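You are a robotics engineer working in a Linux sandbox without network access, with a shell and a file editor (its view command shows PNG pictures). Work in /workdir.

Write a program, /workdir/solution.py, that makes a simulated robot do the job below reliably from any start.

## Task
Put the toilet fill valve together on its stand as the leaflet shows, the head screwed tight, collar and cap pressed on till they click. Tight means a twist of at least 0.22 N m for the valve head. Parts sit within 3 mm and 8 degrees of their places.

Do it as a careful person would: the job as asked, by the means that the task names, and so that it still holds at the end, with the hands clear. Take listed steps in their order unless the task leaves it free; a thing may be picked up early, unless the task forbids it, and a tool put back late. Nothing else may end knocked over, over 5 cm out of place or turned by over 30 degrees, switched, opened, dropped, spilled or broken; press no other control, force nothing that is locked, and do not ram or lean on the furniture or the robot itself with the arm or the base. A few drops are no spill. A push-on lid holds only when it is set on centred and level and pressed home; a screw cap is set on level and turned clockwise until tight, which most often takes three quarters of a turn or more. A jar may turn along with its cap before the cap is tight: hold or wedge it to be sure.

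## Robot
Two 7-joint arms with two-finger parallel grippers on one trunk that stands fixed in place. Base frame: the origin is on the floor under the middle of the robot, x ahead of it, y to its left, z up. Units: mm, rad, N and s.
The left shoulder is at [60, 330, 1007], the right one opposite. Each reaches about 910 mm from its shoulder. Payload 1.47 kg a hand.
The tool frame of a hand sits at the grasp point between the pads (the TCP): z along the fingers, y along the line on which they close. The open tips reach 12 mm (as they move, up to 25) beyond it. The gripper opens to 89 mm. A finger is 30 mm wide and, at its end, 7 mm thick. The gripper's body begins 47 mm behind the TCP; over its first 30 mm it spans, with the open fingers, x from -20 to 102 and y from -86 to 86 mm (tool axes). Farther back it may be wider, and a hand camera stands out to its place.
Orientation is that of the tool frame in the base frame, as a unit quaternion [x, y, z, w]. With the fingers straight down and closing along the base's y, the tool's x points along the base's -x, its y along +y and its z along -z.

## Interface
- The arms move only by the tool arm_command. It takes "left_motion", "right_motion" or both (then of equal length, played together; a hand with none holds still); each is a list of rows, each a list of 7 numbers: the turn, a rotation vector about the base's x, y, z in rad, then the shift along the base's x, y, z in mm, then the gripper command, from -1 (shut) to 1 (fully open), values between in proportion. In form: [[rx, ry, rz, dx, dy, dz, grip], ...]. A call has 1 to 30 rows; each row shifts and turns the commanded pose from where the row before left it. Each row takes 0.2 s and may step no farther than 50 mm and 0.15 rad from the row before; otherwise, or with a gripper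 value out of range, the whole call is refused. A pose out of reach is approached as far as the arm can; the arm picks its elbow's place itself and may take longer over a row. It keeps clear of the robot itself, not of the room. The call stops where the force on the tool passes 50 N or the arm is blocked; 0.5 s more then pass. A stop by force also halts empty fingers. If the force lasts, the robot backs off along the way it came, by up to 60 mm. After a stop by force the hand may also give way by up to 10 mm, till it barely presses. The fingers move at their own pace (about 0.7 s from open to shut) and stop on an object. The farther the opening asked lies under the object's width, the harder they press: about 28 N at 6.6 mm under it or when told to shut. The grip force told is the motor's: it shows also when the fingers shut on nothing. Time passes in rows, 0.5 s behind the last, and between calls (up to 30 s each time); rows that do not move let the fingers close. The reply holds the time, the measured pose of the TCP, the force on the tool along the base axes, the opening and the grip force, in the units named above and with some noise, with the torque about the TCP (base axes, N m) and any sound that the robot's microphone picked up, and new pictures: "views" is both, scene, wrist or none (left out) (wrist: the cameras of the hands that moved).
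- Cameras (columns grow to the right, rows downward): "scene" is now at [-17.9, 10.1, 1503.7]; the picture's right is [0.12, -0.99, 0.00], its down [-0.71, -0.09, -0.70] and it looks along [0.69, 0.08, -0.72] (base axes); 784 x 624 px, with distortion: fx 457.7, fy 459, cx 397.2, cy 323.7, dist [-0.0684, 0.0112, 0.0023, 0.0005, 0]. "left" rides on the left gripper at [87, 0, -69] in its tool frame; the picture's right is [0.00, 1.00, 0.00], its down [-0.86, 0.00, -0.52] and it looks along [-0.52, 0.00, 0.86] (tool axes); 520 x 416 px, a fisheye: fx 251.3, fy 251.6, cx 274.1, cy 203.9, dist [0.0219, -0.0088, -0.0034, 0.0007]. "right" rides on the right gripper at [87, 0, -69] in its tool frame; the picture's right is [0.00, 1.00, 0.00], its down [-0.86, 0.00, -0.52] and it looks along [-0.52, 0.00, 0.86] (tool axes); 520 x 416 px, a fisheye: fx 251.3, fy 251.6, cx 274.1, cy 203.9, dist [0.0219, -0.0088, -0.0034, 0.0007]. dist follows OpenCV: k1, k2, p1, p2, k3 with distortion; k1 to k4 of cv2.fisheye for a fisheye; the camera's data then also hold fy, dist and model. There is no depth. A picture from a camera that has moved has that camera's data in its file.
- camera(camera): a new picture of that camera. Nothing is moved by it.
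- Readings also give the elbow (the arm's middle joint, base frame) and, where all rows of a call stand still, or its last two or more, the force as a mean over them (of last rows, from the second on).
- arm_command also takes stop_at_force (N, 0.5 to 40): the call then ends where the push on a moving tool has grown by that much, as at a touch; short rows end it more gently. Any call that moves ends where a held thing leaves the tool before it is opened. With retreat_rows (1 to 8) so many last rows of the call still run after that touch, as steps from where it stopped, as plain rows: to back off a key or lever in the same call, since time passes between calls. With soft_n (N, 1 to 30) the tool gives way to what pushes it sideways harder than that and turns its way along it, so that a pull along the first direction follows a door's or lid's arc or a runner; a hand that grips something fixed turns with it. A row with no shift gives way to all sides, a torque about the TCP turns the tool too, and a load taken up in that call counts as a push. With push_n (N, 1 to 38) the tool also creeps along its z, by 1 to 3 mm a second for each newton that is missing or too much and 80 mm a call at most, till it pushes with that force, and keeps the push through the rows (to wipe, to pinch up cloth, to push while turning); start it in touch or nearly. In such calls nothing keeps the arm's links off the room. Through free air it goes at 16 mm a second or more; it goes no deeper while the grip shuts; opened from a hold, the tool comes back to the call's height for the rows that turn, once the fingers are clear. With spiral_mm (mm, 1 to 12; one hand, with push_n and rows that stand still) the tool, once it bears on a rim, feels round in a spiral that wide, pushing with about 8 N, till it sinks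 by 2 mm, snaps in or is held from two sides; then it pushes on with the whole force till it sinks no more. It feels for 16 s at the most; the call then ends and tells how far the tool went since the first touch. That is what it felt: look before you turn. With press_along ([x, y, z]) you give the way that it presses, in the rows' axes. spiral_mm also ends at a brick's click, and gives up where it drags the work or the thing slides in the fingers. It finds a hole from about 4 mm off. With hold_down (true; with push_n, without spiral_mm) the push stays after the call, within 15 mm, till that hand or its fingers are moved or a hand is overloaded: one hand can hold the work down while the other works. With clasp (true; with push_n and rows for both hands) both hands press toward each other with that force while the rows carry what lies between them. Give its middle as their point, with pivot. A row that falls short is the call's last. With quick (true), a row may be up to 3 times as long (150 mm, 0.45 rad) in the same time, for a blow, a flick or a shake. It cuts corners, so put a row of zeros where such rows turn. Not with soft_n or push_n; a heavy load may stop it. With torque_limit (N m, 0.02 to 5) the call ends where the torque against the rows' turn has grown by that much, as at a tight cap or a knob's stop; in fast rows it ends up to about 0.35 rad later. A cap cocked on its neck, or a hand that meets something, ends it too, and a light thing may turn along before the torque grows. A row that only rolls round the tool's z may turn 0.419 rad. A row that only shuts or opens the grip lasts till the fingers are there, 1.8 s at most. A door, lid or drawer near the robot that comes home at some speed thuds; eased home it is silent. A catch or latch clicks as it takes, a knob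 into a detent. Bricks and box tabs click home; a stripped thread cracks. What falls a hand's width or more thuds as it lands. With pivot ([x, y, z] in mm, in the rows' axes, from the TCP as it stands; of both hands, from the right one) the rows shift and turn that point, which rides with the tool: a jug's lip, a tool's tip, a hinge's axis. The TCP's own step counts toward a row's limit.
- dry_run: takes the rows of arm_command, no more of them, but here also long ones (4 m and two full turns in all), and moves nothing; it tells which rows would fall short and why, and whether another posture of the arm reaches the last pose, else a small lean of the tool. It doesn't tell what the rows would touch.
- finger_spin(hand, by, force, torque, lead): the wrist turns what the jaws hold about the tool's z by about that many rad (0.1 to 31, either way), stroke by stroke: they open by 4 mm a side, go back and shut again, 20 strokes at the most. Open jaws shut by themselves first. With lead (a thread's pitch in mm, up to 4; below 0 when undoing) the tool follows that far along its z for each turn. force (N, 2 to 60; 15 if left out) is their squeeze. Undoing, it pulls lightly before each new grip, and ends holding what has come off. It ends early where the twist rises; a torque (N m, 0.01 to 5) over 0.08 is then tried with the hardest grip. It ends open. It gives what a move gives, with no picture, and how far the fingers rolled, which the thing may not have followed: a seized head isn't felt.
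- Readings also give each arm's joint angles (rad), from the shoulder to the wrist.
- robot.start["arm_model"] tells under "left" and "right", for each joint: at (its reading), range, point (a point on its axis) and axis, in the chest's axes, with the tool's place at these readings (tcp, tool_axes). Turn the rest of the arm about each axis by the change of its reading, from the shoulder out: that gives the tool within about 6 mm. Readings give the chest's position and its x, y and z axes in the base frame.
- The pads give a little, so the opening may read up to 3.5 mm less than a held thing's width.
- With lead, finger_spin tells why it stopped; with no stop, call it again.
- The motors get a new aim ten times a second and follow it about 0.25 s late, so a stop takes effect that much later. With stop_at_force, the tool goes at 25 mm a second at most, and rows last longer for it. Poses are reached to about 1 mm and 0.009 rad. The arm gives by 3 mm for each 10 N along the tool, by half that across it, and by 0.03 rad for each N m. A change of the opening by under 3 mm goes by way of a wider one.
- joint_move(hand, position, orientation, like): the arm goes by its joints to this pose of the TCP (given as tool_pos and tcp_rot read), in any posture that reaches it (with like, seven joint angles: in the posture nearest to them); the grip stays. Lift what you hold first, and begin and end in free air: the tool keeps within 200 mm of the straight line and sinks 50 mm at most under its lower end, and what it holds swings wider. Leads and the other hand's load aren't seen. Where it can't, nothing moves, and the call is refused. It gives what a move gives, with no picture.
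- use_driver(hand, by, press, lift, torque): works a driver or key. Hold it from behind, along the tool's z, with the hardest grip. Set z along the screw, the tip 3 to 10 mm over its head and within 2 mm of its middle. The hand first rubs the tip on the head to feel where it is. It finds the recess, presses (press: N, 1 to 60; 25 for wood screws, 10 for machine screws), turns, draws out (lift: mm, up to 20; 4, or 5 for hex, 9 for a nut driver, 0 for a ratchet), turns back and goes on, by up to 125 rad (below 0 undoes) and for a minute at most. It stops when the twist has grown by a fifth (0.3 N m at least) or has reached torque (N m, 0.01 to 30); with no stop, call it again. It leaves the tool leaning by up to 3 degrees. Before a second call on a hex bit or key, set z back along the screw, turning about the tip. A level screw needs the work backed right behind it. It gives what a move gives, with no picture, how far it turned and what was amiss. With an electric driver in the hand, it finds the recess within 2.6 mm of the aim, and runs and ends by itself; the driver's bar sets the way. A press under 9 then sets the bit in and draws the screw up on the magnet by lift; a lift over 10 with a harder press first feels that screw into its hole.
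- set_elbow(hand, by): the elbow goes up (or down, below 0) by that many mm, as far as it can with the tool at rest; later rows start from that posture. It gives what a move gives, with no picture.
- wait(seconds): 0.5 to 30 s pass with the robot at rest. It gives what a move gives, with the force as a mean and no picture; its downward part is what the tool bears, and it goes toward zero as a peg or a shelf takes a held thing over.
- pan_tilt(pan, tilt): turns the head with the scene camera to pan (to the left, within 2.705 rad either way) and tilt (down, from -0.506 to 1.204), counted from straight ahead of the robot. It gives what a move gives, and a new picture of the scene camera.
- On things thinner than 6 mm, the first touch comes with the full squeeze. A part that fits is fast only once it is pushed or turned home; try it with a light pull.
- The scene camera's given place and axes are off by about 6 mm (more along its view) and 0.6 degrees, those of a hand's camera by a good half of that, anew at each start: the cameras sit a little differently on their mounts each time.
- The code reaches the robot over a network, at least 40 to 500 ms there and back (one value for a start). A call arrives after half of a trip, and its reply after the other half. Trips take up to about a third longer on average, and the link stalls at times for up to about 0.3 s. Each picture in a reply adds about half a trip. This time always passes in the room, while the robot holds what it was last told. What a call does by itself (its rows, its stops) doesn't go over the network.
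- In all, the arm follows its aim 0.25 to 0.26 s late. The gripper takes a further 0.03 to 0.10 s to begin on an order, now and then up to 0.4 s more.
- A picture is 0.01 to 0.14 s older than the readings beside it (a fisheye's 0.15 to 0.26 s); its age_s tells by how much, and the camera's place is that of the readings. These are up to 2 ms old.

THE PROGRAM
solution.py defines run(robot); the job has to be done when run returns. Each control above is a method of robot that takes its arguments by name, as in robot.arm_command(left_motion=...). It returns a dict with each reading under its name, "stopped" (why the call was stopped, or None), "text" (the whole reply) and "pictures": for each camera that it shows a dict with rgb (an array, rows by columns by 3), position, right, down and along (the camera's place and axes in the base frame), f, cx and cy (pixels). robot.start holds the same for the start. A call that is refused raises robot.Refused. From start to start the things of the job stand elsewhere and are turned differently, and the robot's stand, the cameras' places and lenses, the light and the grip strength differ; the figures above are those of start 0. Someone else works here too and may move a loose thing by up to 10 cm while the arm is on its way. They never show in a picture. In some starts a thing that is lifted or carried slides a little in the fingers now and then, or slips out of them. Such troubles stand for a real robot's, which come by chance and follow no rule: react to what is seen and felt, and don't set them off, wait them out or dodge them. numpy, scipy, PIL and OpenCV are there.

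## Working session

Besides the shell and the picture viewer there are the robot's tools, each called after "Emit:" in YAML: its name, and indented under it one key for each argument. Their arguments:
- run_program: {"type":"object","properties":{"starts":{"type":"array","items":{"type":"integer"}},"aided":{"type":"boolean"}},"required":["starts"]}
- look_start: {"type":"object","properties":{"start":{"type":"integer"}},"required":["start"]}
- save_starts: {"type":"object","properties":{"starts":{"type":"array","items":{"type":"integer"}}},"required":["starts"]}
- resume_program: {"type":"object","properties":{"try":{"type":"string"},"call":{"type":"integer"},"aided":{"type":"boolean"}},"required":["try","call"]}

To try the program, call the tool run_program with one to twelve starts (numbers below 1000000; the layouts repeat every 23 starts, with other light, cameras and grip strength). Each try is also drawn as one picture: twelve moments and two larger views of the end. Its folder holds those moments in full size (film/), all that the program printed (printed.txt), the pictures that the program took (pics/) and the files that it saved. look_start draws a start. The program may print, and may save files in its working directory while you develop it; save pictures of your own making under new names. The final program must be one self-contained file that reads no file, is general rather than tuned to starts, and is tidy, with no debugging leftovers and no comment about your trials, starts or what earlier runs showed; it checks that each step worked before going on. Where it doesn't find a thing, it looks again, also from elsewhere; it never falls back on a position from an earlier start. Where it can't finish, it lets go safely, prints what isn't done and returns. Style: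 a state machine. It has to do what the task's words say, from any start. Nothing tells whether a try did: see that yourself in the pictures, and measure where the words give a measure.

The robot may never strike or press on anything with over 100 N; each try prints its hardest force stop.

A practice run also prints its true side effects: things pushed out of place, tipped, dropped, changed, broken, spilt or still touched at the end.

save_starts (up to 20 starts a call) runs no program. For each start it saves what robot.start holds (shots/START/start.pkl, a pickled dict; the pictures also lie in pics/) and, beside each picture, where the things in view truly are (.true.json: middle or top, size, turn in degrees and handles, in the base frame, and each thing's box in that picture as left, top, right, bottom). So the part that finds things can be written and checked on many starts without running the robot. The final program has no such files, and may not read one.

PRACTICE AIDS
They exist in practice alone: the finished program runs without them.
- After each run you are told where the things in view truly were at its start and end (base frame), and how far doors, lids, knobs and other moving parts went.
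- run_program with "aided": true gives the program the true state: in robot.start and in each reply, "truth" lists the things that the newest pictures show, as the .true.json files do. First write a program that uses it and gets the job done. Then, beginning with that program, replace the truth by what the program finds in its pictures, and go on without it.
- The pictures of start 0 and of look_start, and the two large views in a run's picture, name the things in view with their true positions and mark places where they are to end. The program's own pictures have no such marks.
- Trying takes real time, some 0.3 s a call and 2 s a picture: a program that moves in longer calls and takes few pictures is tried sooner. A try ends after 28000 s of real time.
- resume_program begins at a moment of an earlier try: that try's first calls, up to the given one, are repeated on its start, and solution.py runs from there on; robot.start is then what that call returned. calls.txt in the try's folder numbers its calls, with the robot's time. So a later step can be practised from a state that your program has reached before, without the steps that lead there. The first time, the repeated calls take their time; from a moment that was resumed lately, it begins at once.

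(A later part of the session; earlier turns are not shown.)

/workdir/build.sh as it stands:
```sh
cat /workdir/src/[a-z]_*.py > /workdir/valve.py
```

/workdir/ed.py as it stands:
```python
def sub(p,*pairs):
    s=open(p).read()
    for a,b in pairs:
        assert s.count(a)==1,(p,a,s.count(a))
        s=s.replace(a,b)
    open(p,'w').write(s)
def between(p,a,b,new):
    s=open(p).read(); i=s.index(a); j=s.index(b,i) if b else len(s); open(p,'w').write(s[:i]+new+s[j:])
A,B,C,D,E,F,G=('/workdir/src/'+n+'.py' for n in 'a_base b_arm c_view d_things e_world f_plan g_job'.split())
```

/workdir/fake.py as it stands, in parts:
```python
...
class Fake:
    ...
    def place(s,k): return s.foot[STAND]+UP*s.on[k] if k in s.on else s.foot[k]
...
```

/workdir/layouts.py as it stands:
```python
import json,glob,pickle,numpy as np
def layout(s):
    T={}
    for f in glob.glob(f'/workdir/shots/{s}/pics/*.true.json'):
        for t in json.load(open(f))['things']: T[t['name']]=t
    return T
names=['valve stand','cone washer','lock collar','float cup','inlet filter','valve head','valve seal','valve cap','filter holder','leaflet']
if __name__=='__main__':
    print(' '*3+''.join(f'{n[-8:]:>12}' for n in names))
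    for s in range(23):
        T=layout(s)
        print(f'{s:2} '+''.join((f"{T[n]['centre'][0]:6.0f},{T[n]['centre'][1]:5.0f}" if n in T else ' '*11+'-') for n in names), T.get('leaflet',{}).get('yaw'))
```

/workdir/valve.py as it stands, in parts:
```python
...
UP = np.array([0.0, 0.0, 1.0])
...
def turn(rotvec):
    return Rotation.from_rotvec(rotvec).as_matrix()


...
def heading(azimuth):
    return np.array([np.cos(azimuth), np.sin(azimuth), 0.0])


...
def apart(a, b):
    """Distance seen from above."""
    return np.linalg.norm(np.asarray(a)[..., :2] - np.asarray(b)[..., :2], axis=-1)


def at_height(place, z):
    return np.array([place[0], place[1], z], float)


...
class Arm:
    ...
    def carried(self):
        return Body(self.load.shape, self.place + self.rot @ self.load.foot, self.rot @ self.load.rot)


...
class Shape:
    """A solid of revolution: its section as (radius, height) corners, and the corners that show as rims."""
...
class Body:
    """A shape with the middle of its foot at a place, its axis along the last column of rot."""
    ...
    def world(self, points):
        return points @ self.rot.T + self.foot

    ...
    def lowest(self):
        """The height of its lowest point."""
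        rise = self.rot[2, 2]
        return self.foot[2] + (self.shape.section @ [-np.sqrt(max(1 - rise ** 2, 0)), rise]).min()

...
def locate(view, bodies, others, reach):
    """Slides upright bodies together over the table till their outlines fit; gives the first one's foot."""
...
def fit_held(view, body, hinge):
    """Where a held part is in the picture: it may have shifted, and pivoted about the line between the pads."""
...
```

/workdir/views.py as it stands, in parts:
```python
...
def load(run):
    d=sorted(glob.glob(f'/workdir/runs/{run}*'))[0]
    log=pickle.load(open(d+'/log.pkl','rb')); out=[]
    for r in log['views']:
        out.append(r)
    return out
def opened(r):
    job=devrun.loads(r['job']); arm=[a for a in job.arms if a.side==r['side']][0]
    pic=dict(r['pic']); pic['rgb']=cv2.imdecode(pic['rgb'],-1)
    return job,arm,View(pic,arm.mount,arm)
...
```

```bash
cd /workdir; for r in runs/026_* runs/027_* runs/028_* runs/033_*; do f=$r/log.txt; [ -f $f ] || f=$r/printed.txt; echo "## $r"; grep -n -B4 -A2 -E "left the tool|thud" $f | grep -v RESULT | cut -c1-210 | head -40; done 2>/dev/null | head -120
```

```text
## runs/026_start1
## runs/026_start14
## runs/026_start3
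## runs/026_start6
## runs/027_start1
## runs/028_start10
248-    #167 295 l a d=[0. 0. 0.] r=0.00 p=[703.6, -68.6, 785.2] F=[0.24, -0.24, 0.08] Tz=0.0 w=20.5  
249-    #168 296 l a d=[ 0.  0. 50.] r=0.00 p=[704.5, -68.2, 835.5] F=[-0.4, 0.9, 0.0] Tz=0.01 w=20.5  
250-== offer [inlet filter] call 168 t=296 real=234 cpu=37
251-    #169 299 l a d=[  0.    0.  144.7] r=0.00 p=[704.5, -68.2, 980.5] F=[-0.3, 0.5, 0.2] Tz=-0.04 w=20.1  
252:    #170 300 l j d=[0 0 0] r=0.00 p=[659.7, -95.6, 982.4] F=[-2.8, -4.5, 0.9] Tz=0.33 w=0.0 heard: thud, thud STOP stopped (left hand): the held thing left the tool; the commanded pose  [0.588, 0.545, 0.023
253:Setback: the left arm was stopped: stopped (left hand): the held thing left the tool; the commanded pose is now the measured one.
254-== recover [inlet filter] call 170 t=300 real=236 cpu=37
255-    #171 301 l w d=[0 0 0] r=0.00 p=[664.4, -90.7, 981.3] F=[0.04, 0.02, 0.05] Tz=-0.01 w=0.0  
## runs/028_start12
## runs/028_start14
## runs/028_start6
156-    #96 193 l a d=[-0.3  0.2 -2.1] r=0.00 p=[828.7, -57.2, 767.7] F=[1.1, -1.5, 0.6] Tz=0.06 w=56.9  
157-    #97 195 l a d=[0. 0. 0.] r=0.00 p=[828.0, -56.9, 767.0] F=[-0.25, -0.16, 0.84] Tz=-0.01 w=43.7  
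158-    #98 197 l a d=[ 0.  0. 50.] r=0.00 p=[828.0, -57.1, 817.8] F=[-0.4, 0.3, -0.4] Tz=-0.04 w=43.7  
159-== set_down [cone washer] call 98 t=197 real=162 cpu=43
160:    #99 200 l a d=[  0.    0.  162.3] r=0.00 p=[828.3, -57.5, 979.6] F=[1.1, 0.2, 0.1] Tz=0.03 w=42.8 heard: thud  
161:    #100 201 l j d=[0 0 0] r=0.00 p=[827.0, -45.6, 984.2] F=[0.3, 1.1, 0.4] Tz=-0.07 w=0.0 STOP stopped (left hand): the held thing left the tool; the commanded pose  [0.443, 0.958, 0.023, 0.96, -0.038, 0.3
162:Setback: the left arm was stopped: stopped (left hand): the held thing left the tool; the commanded pose is now the measured one.
163-== recover [cone washer] call 100 t=201 real=166 cpu=43
164-    #101 202 l w d=[0 0 0] r=0.00 p=[825.5, -49.2, 980.7] F=[-0.07, -0.2, 0.15] Tz=0.02 w=0.0  
## runs/033_start0
115-    #73 126 l a d=[0. 0. 0.] r=0.00 p=[577.8, 52.2, 764.9] F=[0.17, -0.01, -0.09] Tz=0.02 w=42.5  
116-    #74 127 l a d=[ 0.  0. 50.] r=0.00 p=[577.8, 51.7, 814.5] F=[-0.3, -0.6, -1.3] Tz=0.0 w=42.5  
117-    #75 130 l a d=[  0.   0. 133.] r=0.00 p=[577.4, 52.7, 948.0] F=[-0.5, 0.1, -0.4] Tz=0.02 w=42.5  
118-    #76 132 l j d=[0 0 0] r=0.00 p=[758.5, -79.7, 949.5] F=[0.2, 0.2, -0.3] Tz=-0.02 w=42.5  [0.525, 0.824, 0.017, 1.489, 0.049, -0.272, -0.059]
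119:    #77 133 l a d=[0. 0. 0.] r=0.00 p=[758.4, -79.4, 949.6] F=[0.13, -0.07, 0.07] Tz=0.0 w=88.0 heard: thud  
120-    #78 135 l w d=[0 0 0] r=0.00 p=[758.4, -79.4, 949.6] F=[-0.09, 0.04, 0.01] Tz=0.01 w=88.0  
121-    #79 136 l a d=[ 0.  0. 19.] r=0.00 p=[758.8, -79.5, 969.6] F=[-0.5, 0.6, -0.7] Tz=0.01 w=88.0  
--
161-    #120 200 l a d=[-0.4 -0.2 -1.4] r=0.00 p=[654.6, 314.4, 765.5] F=[0.1, 0.7, 0.4] Tz=0.02 w=52.5  
162-    #121 202 l a d=[0. 0. 0.] r=0.00 p=[654.6, 314.4, 765.4] F=[-0.08, 0.07, -0.02] Tz=-0.01 w=39.4  
163-    #122 203 l a d=[ 0.  0. 50.] r=0.00 p=[655.7, 314.7, 816.7] F=[0.3, 0.4, 0.0] Tz=0.0 w=39.4  
164-    #123 205 l j d=[0 0 0] r=0.00 p=[655.6, 294.9, 950.8] F=[-0.5, 0.3, -0.8] Tz=-0.01 w=39.4  [0.056, 0.272, 0.003, 2.44, 0.003, -0.667, -0.003]
165:    #124 206 l a d=[0. 0. 0.] r=0.00 p=[656.3, 295.1, 950.7] F=[-0.02, -0.04, -0.23] Tz=-0.02 w=88.8 heard: thud  
166-    #125 209 l w d=[0 0 0] r=0.00 p=[656.3, 295.1, 950.7] F=[0.05, -0.01, -0.1] Tz=0.01 w=88.8  
167-    #126 210 l a d=[ 0.   0.  18.2] r=0.00 p=[656.0, 296.2, 968.2] F=[0.1, 0.2, -0.1] Tz=0.0 w=88.8  
--
237-    #196 312 l a d=[ 0.  0. 50.] r=0.00 p=[614.3, 207.4, 833.4] F=[-0.5, 0.0, 0.0] Tz=-0.01 w=54.8  
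238-    #197 315 l a d=[  0.    0.  147.1] r=0.00 p=[613.3, 208.7, 980.6] F=[0.2, -0.2, -0.3] Tz=0.01 w=54.8  
239-    #198 316 l j d=[0 0 0] r=0.00 p=[618.3, 195.9, 978.8] F=[-0.1, -0.2, -0.9] Tz=-0.01 w=54.8  [0.222, 0.138, 0.019, 2.522, 0.019, -0.621, -0.012]
240-    #199 317 l a d=[  0.    0.  -11.7] r=0.00 p=[618.5, 195.7, 966.9] F=[0.1, 0.9, -1.0] Tz=0.02 w=54.8 6  
241:    #200 318 l a d=[0. 0. 0.] r=0.00 p=[618.5, 195.7, 966.9] F=[0.06, -0.14, 0.11] Tz=-0.03 w=88.9 heard: thud  
242:    #201 321 l w d=[0 0 0] r=0.00 p=[618.5, 195.7, 966.9] F=[-0.13, -0.08, -0.05] Tz=0.0 w=88.9 heard: thud, thud  
243-    #202 322 l a d=[0.  0.  1.7] r=0.00 p=[618.5, 194.4, 968.1] F=[0.2, -0.2, -0.4] Tz=-0.01 w=88.9  
244-    #203 323 l j d=[0 0 0] r=0.00 p=[526.8, 218.0, 1009.4] F=[0.1, -0.4, 1.1] Tz=-0.04 w=88.9  [0.241, -0.365, -0.002, 2.674, 0.023, 0.033, -0.021]
--
264-    #220 349 r a d=[ 0.  0. 50.] r=0.00 p=[674.9, -228.3, 836.2] F=[-0.6, -0.4, 0.1] Tz=-0.03 w=20.8  
265-    #221 352 r a d=[  0.    0.  143.8] r=0.00 p=[675.1, -226.6, 979.8] F=[-0.2, -0.4, 0.4] Tz=0.01 w=20.8  
266-    #222 354 r j d=[0 0 0] r=0.00 p=[617.7, 167.6, 979.1] F=[0.5, -0.6, 0.1] Tz=0.01 w=20.8  [0.735, 0.579, -0.003, 1.82, 0.016, -0.361, -0.01]
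267-    #223 355 r a d=[ 0.   0.  -8.8] r=0.00 p=[618.6, 165.6, 969.8] F=[-0.3, 0.4, 0.1] Tz=0.02 w=20.8 6  
268:    #224 356 r a d=[0. 0. 0.] r=0.00 p=[618.6, 165.8, 969.8] F=[-0.15, 0.32, -0.08] Tz=-0.01 w=88.5 heard: thud  
269-    #225 359 r w d=[0 0 0] r=0.00 p=[618.6, 165.7, 969.8] F=[0.01, -0.05, -0.01] Tz=-0.03 w=88.5  
270-    #226 360 r a d=[ 0.   0.  -1.2] r=0.00 p=[618.5, 166.0, 968.8] F=[-0.1, 0.1, 0.4] Tz=0.01 w=88.5  
--
320-    #279 440 l a d=[0. 0. 0.] r=0.00 p=[698.9, -167.6, 774.0] F=[0.05, -0.12, 0.1] Tz=0.02 w=45.9  
321-    #280 441 l a d=[ 0.  0. 50.] r=0.00 p=[698.3, -168.0, 823.7] F=[0.6, 0.7, -0.4] Tz=0.03 w=45.9  
322-    #281 443 l a d=[ 0.   0.  34.4] r=0.00 p=[698.4, -167.7, 858.0] F=[0.1, 0.1, -0.3] Tz=0.0 w=45.9  
323-    #282 444 l j d=[0 0 0] r=0.00 p=[684.9, -201.7, 957.0] F=[-1.2, -0.3, -0.1] Tz=-0.01 w=45.9  [0.693, 0.82, 0.014, 1.279, -0.044, 0.192, 0.031]
324:    #283 446 l a d=[0. 0. 0.] r=0.00 p=[684.9, -202.8, 958.7] F=[0.0, 0.07, -0.16] Tz=0.01 w=88.7 heard: thud  
325-    #284 449 l w d=[0 0 0] r=0.00 p=[685.0, -202.6, 958.4] F=[-0.02, 0.02, -0.02] Tz=0.0 w=88.7  
326-    #285 450 l a d=[ 0.   0.  10.4] r=0.00 p=[684.3, -202.8, 967.9] F=[-1.4, 0.6, -0.5] Tz=0.0 w=88.7  
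## runs/033_start2
93-    #61 106 l a d=[0. 0. 0.] r=0.00 p=[694.7, 322.9, 764.8] F=[-0.12, 0.14, 0.15] Tz=0.01 w=42.6  
94-    #62 108 l a d=[ 0.  0. 50.] r=0.00 p=[693.4, 322.1, 814.2] F=[0.7, 0.3, 1.0] Tz=0.01 w=42.6  
95-    #63 111 l a d=[  0.    0.  133.6] r=0.00 p=[695.2, 322.7, 945.7] F=[-1.3, 0.2, -0.1] Tz=-0.01 w=42.6  
96-    #64 113 l j d=[0 0 0] r=0.00 p=[751.2, -9.5, 949.6] F=[0.8, 0.6, -0.5] Tz=0.01 w=42.6  [0.442, 0.702, 0.033, 1.707, 0.054, -0.365, -0.066]
97:    #65 115 l a d=[0. 0. 0.] r=0.00 p=[750.7, -11.6, 949.7] F=[-0.1, -0.13, 0.22] Tz=0.0 w=88.3 heard: thud  
98-    #66 118 l w d=[0 0 0] r=0.00 p=[750.2, -11.4, 949.9] F=[-0.04, -0.21, -0.12] Tz=-0.01 w=88.3  
99-    #67 119 l a d=[ 0.  0. 19.] r=0.00 p=[749.4, -8.9, 967.8] F=[-0.3, 1.1, 0.0] Tz=0.02 w=88.3  
--
121-    #86 152 l j d=[0 0 0] r=0.00 p=[749.8, -11.3, 948.4] F=[0.0, 0.0, -1.0] Tz=0.0 w=42.6  [0.463, 0.702, 0.003, 1.71, 0.023, -0.368, -0.023]
122-    #87 154 l a d=[  0.   0. -34.] r=0.00 p=[750.2, -10.9, 914.3] F=[0.0, -0.9, -0.1] Tz=0.0 w=42.6 6  
123-    #88 156 l a d=[ 0.  0. 64.] r=0.00 p=[750.0, -12.4, 979.6] F=[-0.5, 0.4, -0.1] Tz=-0.02 w=42.6  
124-    #89 160 l j d=[0 0 0] r=0.00 p=[759.9, -16.2, 873.8] F=[0.6, 0.7, 0.2] Tz=0.01 w=42.6  [1.068, 1.499, -1.194, 1.52, -0.007, -0.866, -1.672]
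125:    #90 162 l a d=[0. 0. 0.] r=0.00 p=[759.9, -15.8, 873.5] F=[0.13, 0.04, -0.02] Tz=0.01 w=88.9 heard: thud  
126-    #91 164 l w d=[0 0 0] r=0.00 p=[759.9, -15.9, 873.5] F=[0.04, 0.08, -0.12] Tz=0.01 w=88.9  
127-    #92 166 l a d=[ 0.  0. 95.] r=0.00 p=[759.4, -14.5, 966.3] F=[-0.5, 1.2, 0.0] Tz=-0.02 w=88.9  
--
146-    #108 199 l a d=[0. 0. 0.] r=0.00 p=[606.1, 297.7, 766.3] F=[-0.03, -0.07, 0.07] Tz=-0.02 w=38.9  
147-    #109 201 l a d=[ 0.  0. 50.] r=0.00 p=[607.1, 297.6, 818.8] F=[-0.5, 0.5, -1.3] Tz=0.03 w=38.9  
148-    #110 203 l a d=[ 0.   0.  72.2] r=0.00 p=[606.7, 296.8, 888.4] F=[0.9, 0.2, -0.1] Tz=0.05 w=38.9  
149-    #111 206 l j d=[0 0 0] r=0.00 p=[748.4, 3.2, 950.3] F=[-1.0, -0.4, 0.0] Tz=0.0 w=38.9  [0.714, 0.998, 0.002, 0.976, 1.834, -0.665, -1.513]
150:    #112 208 l a d=[0. 0. 0.] r=0.00 p=[748.6, 3.6, 950.7] F=[0.09, 0.0, -0.05] Tz=0.01 w=88.8 heard: thud  
151-    #113 210 l w d=[0 0 0] r=0.00 p=[748.6, 3.6, 950.6] F=[-0.04, 0.0, -0.03] Tz=0.01 w=88.8  
152-    #114 211 l a d=[ 0.   0.  18.2] r=0.00 p=[748.4, 3.4, 968.2] F=[-0.3, 0.0, 0.8] Tz=0.01 w=88.8  
--
175-    #134 248 r a d=[  0.    0.  164.4] r=0.00 p=[748.3, 0.6, 980.1] F=[-1.1, -0.1, -0.1] Tz=-0.01 w=38.7  
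176-    #135 249 r j d=[0 0 0] r=0.00 p=[750.3, -1.9, 979.0] F=[0.0, -0.6, 0.6] Tz=-0.03 w=38.7  [0.435, 0.627, 0.012, 1.738, 0.002, -0.321, -0.009]
177-    #136 253 r a d=[  0.    0.  -63.2] r=0.00 p=[751.3, -0.7, 916.0] F=[-0.1, 1.2, -0.9] Tz=-0.02 w=38.7 6  
178-    #137 258 r j d=[0 0 0] r=0.00 p=[760.2, 3.7, 874.2] F=[-0.3, 0.2, -0.2] Tz=0.02 w=38.7  [0.119, 1.154, 0.538, 1.55, 0.007, -0.881, 2.398]
179:    #138 259 r a d=[0. 0. 0.] r=0.00 p=[760.2, 3.7, 874.4] F=[-0.19, -0.29, 0.02] Tz=-0.02 w=88.9 heard: thud  
180-    #139 262 r w d=[0 0 0] r=0.00 p=[760.2, 3.7, 874.4] F=[0.07, -0.02, -0.2] Tz=-0.02 w=88.9  
181-    #140 263 r a d=[ 0.  0. 95.] r=0.00 p=[758.1, 2.6, 970.0] F=[-0.1, -0.9, 0.5] Tz=-0.03 w=88.9  
--
201-    #157 292 r a d=[ 0.  0. 50.] r=0.00 p=[574.6, 10.7, 831.3] F=[-0.2, 0.2, 0.5] Tz=0.06 w=53.4  
202-    #158 295 r a d=[  0.    0.  147.5] r=0.00 p=[574.1, 13.0, 981.2] F=[0.1, 0.2, -0.6] Tz=-0.02 w=53.4  
203-    #159 297 r j d=[0 0 0] r=0.00 p=[790.3, 19.3, 978.7] F=[-0.5, -0.2, -0.6] Tz=-0.02 w=53.4  [0.443, 0.768, 0.007, 1.491, 0.017, -0.215, -0.021]
204-    #160 298 r a d=[  0.    0.  -11.7] r=0.00 p=[789.3, 19.4, 968.5] F=[-0.8, -0.9, -0.8] Tz=0.01 w=53.4 6  
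205:    #161 299 r a d=[0. 0. 0.] r=0.00 p=[789.3, 19.5, 968.3] F=[0.1, 0.04, -0.22] Tz=0.0 w=87.9 heard: thud  
206-    #162 302 r w d=[0 0 0] r=0.00 p=[789.3, 19.5, 968.3] F=[-0.02, -0.01, -0.07] Tz=0.04 w=87.9  
207-    #163 303 r a d=[0.  0.  1.7] r=0.00 p=[789.4, 18.7, 969.4] F=[0.3, 0.3, 0.0] Tz=0.04 w=87.9  
--
## runs/033_start20
107-    #66 115 l a d=[  0.   0. -37.] r=0.00 p=[606.8, 146.8, 764.7] F=[-0.1, 0.0, 0.4] Tz=0.03 w=56.8 4  
108-    #67 117 l a d=[0. 0. 0.] r=0.00 p=[606.8, 147.6, 764.9] F=[0.02, -0.01, 0.37] Tz=0.02 w=42.1  
109-    #68 118 l a d=[ 0.  0. 50.] r=0.00 p=[606.1, 147.1, 815.2] F=[0.1, -0.1, 0.0] Tz=0.01 w=42.1  
110-    #69 120 l j d=[0 0 0] r=0.00 p=[609.2, 162.8, 950.3] F=[0.0, 0.3, 0.2] Tz=0.0 w=42.1  [0.278, 0.223, 0.023, 2.522, 0.014, -0.703, -0.016]
111:    #70 122 l a d=[0. 0. 0.] r=0.00 p=[609.2, 162.8, 950.3] F=[0.17, 0.0, -0.33] Tz=0.01 w=89.0 heard: thud  
112-    #71 124 l w d=[0 0 0] r=0.00 p=[609.2, 162.8, 950.2] F=[-0.03, 0.01, 0.05] Tz=0.0 w=89.0  
113-    #72 125 l a d=[ 0.  0. 19.] r=0.00 p=[609.7, 162.8, 968.3] F=[0.4, -0.7, 0.2] Tz=-0.03 w=89.0  
--
153-    #115 177 l a d=[ 0.1  0.3 -0.8] r=0.00 p=[633.7, 299.4, 765.9] F=[0.5, 0.5, -0.4] Tz=0.01 w=52.7  
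154-    #116 178 l a d=[0. 0. 0.] r=0.00 p=[633.7, 299.4, 766.0] F=[0.24, 0.08, -0.04] Tz=-0.01 w=39.0  
155-    #117 179 l a d=[ 0.  0. 50.] r=0.00 p=[633.7, 298.8, 815.7] F=[-0.3, 0.2, -0.2] Tz=0.02 w=39.0  
```

```bash
cd /workdir; for r in runs/02[6-8]_* runs/033_* ; do f=$r/log.txt; [ -f $f ] || f=$r/printed.txt; [ -f $f ] || continue; echo "## $r"; awk '/^==/{s=$2" "$3" "$4} /\[truth\] moved/{print s, $0}' $f | cut -c1-150 | head -5; done; ls runs/028_start6; python3 - <<'E'
import layouts,numpy as np
from valve import *
for l in range(23):
    T=layouts.layout(l); c=np.array(T['valve stand']['centre'])
    if l in(14,19): c=c@turn(UP*-np.pi/4)
    print(l,c[:2].round(),end='; ')
E
```

```text
## runs/026_start1
inspect [cone washer]       [truth] moved cone washer [642.0, -73.0, 932.0] -> [723.0, -128.0, 767.0] tilt 0
inspect [lock collar]       [truth] moved lock collar [642.0, -74.0, 932.0] -> [723.0, -128.0, 783.0] tilt 0
## runs/026_start14
search [cone washer]       [truth] moved valve stand [561.0, -445.0, 822.0] -> [504.0, -401.0, 822.0] tilt 0
inspect [cone washer]       [truth] moved cone washer [451.0, -311.0, 931.0] -> [504.0, -400.0, 767.0] tilt 0
inspect [lock collar]       [truth] moved lock collar [459.0, -397.0, 932.0] -> [504.0, -401.0, 783.0] tilt 0
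## runs/026_start3
inspect [cone washer]       [truth] moved cone washer [621.0, 16.0, 932.0] -> [708.0, -31.0, 767.0] tilt 0
inspect [lock collar]       [truth] moved lock collar [622.0, 17.0, 933.0] -> [708.0, -31.0, 783.0] tilt 0
## runs/026_start6
## runs/027_start1
## runs/028_start10
inspect [cone washer]       [truth] moved cone washer [508.0, -153.0, 932.0] -> [577.0, -226.0, 767.0] tilt 0
inspect [lock collar]       [truth] moved lock collar [508.0, -155.0, 932.0] -> [576.0, -226.0, 783.0] tilt 0
review [inlet filter]       [truth] moved inlet filter [715.0, -75.0, 755.0] -> [370.0, 106.0, 9.0] tilt 79
## runs/028_start12
review [cone washer]       [truth] moved cone washer [574.0, -181.0, 932.0] -> [671.0, -154.0, 767.0] tilt 0
inspect [lock collar]       [truth] moved lock collar [574.0, -181.0, 933.0] -> [670.0, -154.0, 783.0] tilt 0
## runs/028_start14
inspect [cone washer]       [truth] moved cone washer [479.0, -426.0, 932.0] -> [561.0, -445.0, 767.0] tilt 0
inspect [lock collar]       [truth] moved lock collar [476.0, -428.0, 933.0] -> [561.0, -445.0, 783.0] tilt 0
## runs/028_start6
inspect [cone washer]       [truth] moved cone washer [615.0, -25.0, 932.0] -> [700.0, -78.0, 767.0] tilt 0
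inspect [lock collar]       [truth] moved lock collar [616.0, -26.0, 932.0] -> [699.0, -78.0, 783.0] tilt 0
## runs/033_start0
       [truth] moved cone washer [589.0, 47.0, 747.0] -> [801.0, -47.0, 747.0] tilt 180
       [truth] moved lock collar [668.0, 313.0, 748.0] -> [670.0, 285.0, 748.0] tilt 0
       [truth] moved lock collar [670.0, 285.0, 748.0] -> [721.0, 296.0, 748.0] tilt 180
       [truth] moved float cup [624.0, 206.0, 765.0] -> [768.0, 193.0, 25.0] tilt 0
       [truth] moved inlet filter [687.0, -225.0, 755.0] -> [723.0, 219.0, 749.0] tilt 79
## runs/033_start2
       [truth] moved cone washer [706.0, 323.0, 747.0] -> [761.0, -13.0, 747.0] tilt 0
       [truth] moved cone washer [761.0, -13.0, 747.0] -> [778.0, -79.0, 747.0] tilt 0
       [truth] moved lock collar [618.0, 297.0, 748.0] -> [760.0, 5.0, 748.0] tilt 0
       [truth] moved lock collar [760.0, 5.0, 748.0] -> [734.0, -56.0, 748.0] tilt 0
       [truth] moved float cup [582.0, 18.0, 765.0] -> [777.0, -6.0, 768.0] tilt 90
## runs/033_start20
       [truth] moved cone washer [617.0, 143.0, 747.0] -> [630.0, 180.0, 747.0] tilt 180
       [truth] moved lock collar [644.0, 298.0, 748.0] -> [617.0, 280.0, 748.0] tilt 180
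       [truth] moved float cup [734.0, 132.0, 765.0] -> [704.0, 103.0, 765.0] tilt 0
       [truth] moved float cup [704.0, 103.0, 765.0] -> [729.0, 100.0, 768.0] tilt 90
       [truth] moved inlet filter [584.0, -320.0, 755.0] -> [683.0, 173.0, 754.0] tilt 180
## runs/033_start8
calls.txt
film
film.png
log.pkl
log.txt
pics
printed.txt
solution.py
0 [697.  56.]; 1 [ 724. -128.]; 2 [702. 113.]; 3 [708. -30.]; 4 [698.  82.]; 5 [662. -14.]; 6 [699. -78.]; 7 [704.  74.]; 8 [699.  62.]; 9 [713.  64.]; 10 [ 576. -226.]; 11 [671. -56.]; 12 [ 670. -154.]; 13 [704. -84.]; 14 [711.  82.]; 15 [654.  73.]; 16 [701. -31.]; 17 [697. -15.]; 18 [706. 126.]; 19 [716.  90.]; 20 [682. -16.]; 21 [698. -89.]; 22 [699.  53.]; 
```

```bash
cd /workdir; rm -rf src_v2; cp -r src src_v2; cat views.py; python3 - <<'E'
from ed import *
between(D,'@dataclass(eq=False)\nclass Kind','PARTS = (',r'''YAWS = np.arange(16) * np.pi / 8
AXES = np.array([UP, -UP, *map(heading, YAWS)])     # the ways that a loose part's top may point


@dataclass(eq=False)
class Kind:
    """What a thing looks like and, for a part, how it is held and where it goes."""
    name: str
    shape: Shape
    colour: tuple       # log brightness, red over green and blue over green, against the table
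    face: tuple         # inner radius, outer radius and height of the face that shows from above
    width: float = 0    # between the pads
    low: float = 0      # the fingers' lowest corner, above the foot
    entry: float = 0    # height of the foot above the table where the part meets the stack
    rest: float = 0     # where it comes to rest by itself
    seat: float = 0     # where it is home
    fixing: str = ""
    waist: float = 0    # height of its widest stretch, where it is held once it has fallen over
    lying: float = np.pi / 2    # its lean when it lies on its side
    steady: float = 0.6         # a lean from which it surely falls back on its foot
    teeth: int = 0              # round the bore at its foot
    painted: Shape = None       # the piece that has its colour, if not the whole

    @property
    def ring(self):
        return self.entry - self.rest > 50

    @property
    def face_points(self):
        inner, outer, height = self.face
        return np.array([heading(a) * r + UP * height for a in np.arange(0, 6.2, 0.4) for r in np.linspace(inner, outer, 3)])

    def resting(self, place, lean=0.0, yaw=0.0):
        """The thing on the table with its waist over a place, its top leaning toward yaw."""
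        rot = turn(UP * yaw) @ turn([0, lean, 0])
        sunk = Body(self.shape, place - rot[:, 2] * self.waist, rot)
        return Body(self.shape, sunk.foot + UP * (place[2] - sunk.lowest()), rot)


STAND = Kind("stand",
             Shape([(0, 0), (58, 0), (58, 13), (54, 20), (11.8, 20), (11.8, 165), (7.2, 165), (7.2, 141), (0, 141)],
                   [(58, 0), (58, 13.2), (11.9, 165), (7.2, 165)]),
             (-0.62, -0.17, 0.15), (30, 54, 20))
HOLDER = Kind("filter holder", Shape([(0, 0), (31, 0), (31, 17), (0, 17)], []), (-0.35, 0.23, -0.37), (9, 21, 17))
WASHER = Kind("cone washer",
              Shape([(12.5, 0), (22, 0), (22, 6.5), (16.5, 14), (12.5, 14)],
                    [(21.8, 0), (21.8, 6.5), (12.5, 14), (12.5, 0)]),
              (-1.25, 0.01, 0.0), (13, 21, 10), width=43, low=2, entry=165, rest=20, seat=20, waist=4, steady=1.3)
COLLAR = Kind("lock collar",
              Shape([(12.3, 0), (19.5, 0), (19.5, 16), (12.3, 16)], [(19.5, 16), (12.3, 16), (19.5, 0), (12, 0)]),
              (0.17, -0.01, 0.01), (13.5, 18.5, 16), width=38.5, low=2.5, entry=165, rest=37, seat=35, fixing="click",
              waist=8, steady=0.8, teeth=18)
CUP = Kind("float cup",
           Shape([(13, 0), (27.4, 0), (27.4, 49.6), (15, 50), (13, 48)], [(27.4, 49.6), (12.9, 48), (27.4, 0), (13, 0)]),
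           (-0.27, 0.22, -0.72), (16, 26, 50), width=54, low=20, entry=165, rest=51, seat=51, waist=25, steady=0.5)
FILTER = Kind("inlet filter",
              Shape([(0, 0), (6.3, 0), (6.3, 20), (10.2, 20), (10.2, 29), (0, 29)], [(10.2, 28.7), (10, 20), (6, 0)]),
              (-0.44, -0.52, 0.07), (0, 8.5, 29), width=20.4, low=21.5, entry=165, rest=145, seat=145,
              waist=24.5, lying=1.38, steady=0.1, painted=Shape([(0, 20), (10.2, 20), (10.2, 29), (0, 29)], []))
HEAD = Kind("valve head",
            Shape([(0, 18), (12.3, 18), (12.3, 0), (22, 0), (22, 20), (23.5, 23), (18.5, 28), (18.8, 34), (15, 34), (15, 28), (0, 28)],
                  [(23.5, 23), (18.8, 33.7), (15, 33.7), (22, 0), (2.9, 28.3), (12.3, 0)]),
            (-0.57, -0.04, 0.09), (0, 20, 29), width=46, low=8, entry=165, rest=158, seat=152, fixing="screw",
            waist=16, lying=1.5, steady=0.5)
SEAL = Kind("valve seal",
            Shape([(0, 0), (14, 0), (14, 2.5), (6, 2.5), (6, 17), (0, 17)], [(13.9, 2), (5.6, 16), (13.9, 0)]),
            (-1.09, 0.84, -0.10), (0, 11.5, 4), width=12.6, low=7.5, entry=186, rest=180, seat=180,
            waist=1.5, lying=2.11, steady=0.8)
CAP = Kind("valve cap",
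           Shape([(0, 22), (20.3, 22), (20.3, 0), (23.7, 0), (23.7, 24.5), (14, 27), (0, 28)], [(23.6, 24.5), (23.8, 0), (20.3, 0)]),
           (-0.61, 0.30, 0.53), (0, 21, 26), width=47.5, low=8, entry=186, rest=177, seat=176, fixing="click", waist=12)
''')
E
sh build.sh; cp valve.py /tmp/valve_new.py; cat src_v2/[a-z]_*.py > /tmp/valve_old.py
cat > uptest.py <<'E'
"""upright fits: old shapes against new ones"""
from views import *
import importlib.util,collections
sp=importlib.util.spec_from_file_location('vo','/tmp/valve_old.py'); vo=importlib.util.module_from_spec(sp); sys.modules['vo']=vo; sp.loader.exec_module(vo)
OLD={k.name:k.shape for k in vo.THINGS}
res=collections.defaultdict(list)
for run in sys.argv[1:]:
    for r in load(run):
        job,arm,view=opened(r)
        if not arm.calibrated or not job.todo: continue
        k=job.part; t=r['truth'].get(k.name)
        if t is None or t['tilt']>3: continue
        c=np.array(t['centre'],float)
        if r['state'] in('approach','grasp'):
            for tag,sh in(('old',OLD[k.name]),('new',k.shape)):
                f,s=locate(view,[Body(sh,at_height(c,job.world.table)+[1.5,-1,0])],(),5); res[k.name,r['state'],tag].append((apart(f,c),s))
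        if r['state']=='offer' and arm.load is not None:
            for tag,sh in(('old',OLD[k.name]),('new',k.shape)):
                b=arm.carried(); b.shape=sh; b,s=fit_held(view,b,arm.rot[:,1]); res[k.name,'held',tag].append((apart(b.world(UP*sh.height/2),c),s))
for key in sorted(res):
    if key[2]=='old':
        a=np.array(res[key]); b=np.array(res[key[:2]+('new',)])
        print(key[:2],len(a),'err %.2f %.2f max %.2f %.2f  support mean %.2f %.2f min %.2f %.2f'%(a[:,0].mean(),b[:,0].mean(),a[:,0].max(),b[:,0].max(),a[:,1].mean(),b[:,1].mean(),a[:,1].min(),b[:,1].min()))
E
python3 uptest.py 028_start6 028_start10 028_start12 028_start14 033_start0 033_start2 033_start20
```

```text
from dev import *
import devrun,glob
def load(run):
    d=sorted(glob.glob(f'/workdir/runs/{run}*'))[0]
    log=pickle.load(open(d+'/log.pkl','rb')); out=[]
    for r in log['views']:
        out.append(r)
    return out
def opened(r):
    job=devrun.loads(r['job']); arm=[a for a in job.arms if a.side==r['side']][0]
    pic=dict(r['pic']); pic['rgb']=cv2.imdecode(pic['rgb'],-1)
    return job,arm,View(pic,arm.mount,arm)
def true_foot(r,kind,table=740):
    t=r['truth'].get('valve stand' if kind is STAND else kind.name)
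    return None if t is None else np.array([*t['centre'][:2],t['foot_top_z'][0]-740+table])
if __name__=='__main__':
    ims=[]
    for r in load(sys.argv[1]):
        if r['state'] not in sys.argv[2].split(','): continue
        job,arm,view=opened(r); W=job.world
        f=true_foot(r,STAND,W.table)
        bodies=W.stack_bodies(f if f is not None else W.where(STAND))+([arm.carried()] if arm.load else [])
        if r['state'] in('grasp','approach'): bodies=[Body(job.part.shape,W.where(job.part))]
        im=draw(view,bodies,size=420); cv2.putText(im,f"{r['n']} {r['state']}",(5,20),0,0.6,(255,255,0),2); ims.append(im)
    sheet(ims,cols=min(len(ims),int(sys.argv[3]) if len(sys.argv)>3 else 3))
('cone washer', 'approach') 7 err 1.14 1.14 max 1.80 1.80  support mean 0.85 0.85 min 0.74 0.74
('cone washer', 'grasp') 7 err 1.02 1.02 max 1.88 1.88  support mean 0.69 0.69 min 0.59 0.59
('cone washer', 'held') 4 err 0.64 0.64 max 0.98 0.98  support mean 0.59 0.59 min 0.45 0.45
('float cup', 'approach') 4 err 0.89 0.89 max 1.32 1.32  support mean 0.86 0.86 min 0.76 0.76
('float cup', 'grasp') 4 err 0.70 0.70 max 1.01 1.01  support mean 0.87 0.87 min 0.80 0.80
('float cup', 'held') 6 err 0.61 0.61 max 1.16 1.16  support mean 0.94 0.94 min 0.90 0.90
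('inlet filter', 'approach') 4 err 0.98 0.98 max 2.01 2.01  support mean 0.96 0.96 min 0.92 0.92
('inlet filter', 'grasp') 4 err 0.71 0.71 max 1.50 1.50  support mean 0.87 0.87 min 0.81 0.81
('inlet filter', 'held') 4 err 0.86 0.86 max 1.08 1.08  support mean 0.77 0.77 min 0.74 0.74
('lock collar', 'approach') 7 err 0.86 0.86 max 1.80 1.80  support mean 0.83 0.71 min 0.00 0.00
('lock collar', 'grasp') 5 err 0.61 0.61 max 0.95 1.00  support mean 0.89 0.74 min 0.76 0.63
('lock collar', 'held') 7 err 0.78 0.73 max 1.37 1.34  support mean 0.73 0.70 min 0.59 0.55
('valve cap', 'approach') 4 err 1.45 1.45 max 2.00 2.00  support mean 0.89 0.89 min 0.70 0.70
('valve cap', 'grasp') 4 err 1.38 1.38 max 2.08 2.08  support mean 0.73 0.73 min 0.49 0.49
('valve cap', 'held') 6 err 0.80 0.80 max 1.20 1.20  support mean 0.59 0.59 min 0.36 0.36
('valve head', 'approach') 3 err 0.62 0.62 max 0.88 0.88  support mean 0.98 0.98 min 0.96 0.96
('valve head', 'grasp') 3 err 0.50 0.50 max 0.86 0.86  support mean 0.73 0.73 min 0.67 0.67
('valve head', 'held') 5 err 0.55 0.55 max 0.58 0.58  support mean 0.66 0.66 min 0.64 0.64
('valve seal', 'approach') 3 err 0.73 0.68 max 1.11 1.11  support mean 0.84 0.89 min 0.68 0.82
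('valve seal', 'grasp') 3 err 0.67 0.65 max 1.08 1.08  support mean 1.00 1.00 min 1.00 1.00
('valve seal', 'held') 4 err 0.95 0.99 max 1.18 1.24  support mean 0.93 0.96 min 0.87 0.91
```

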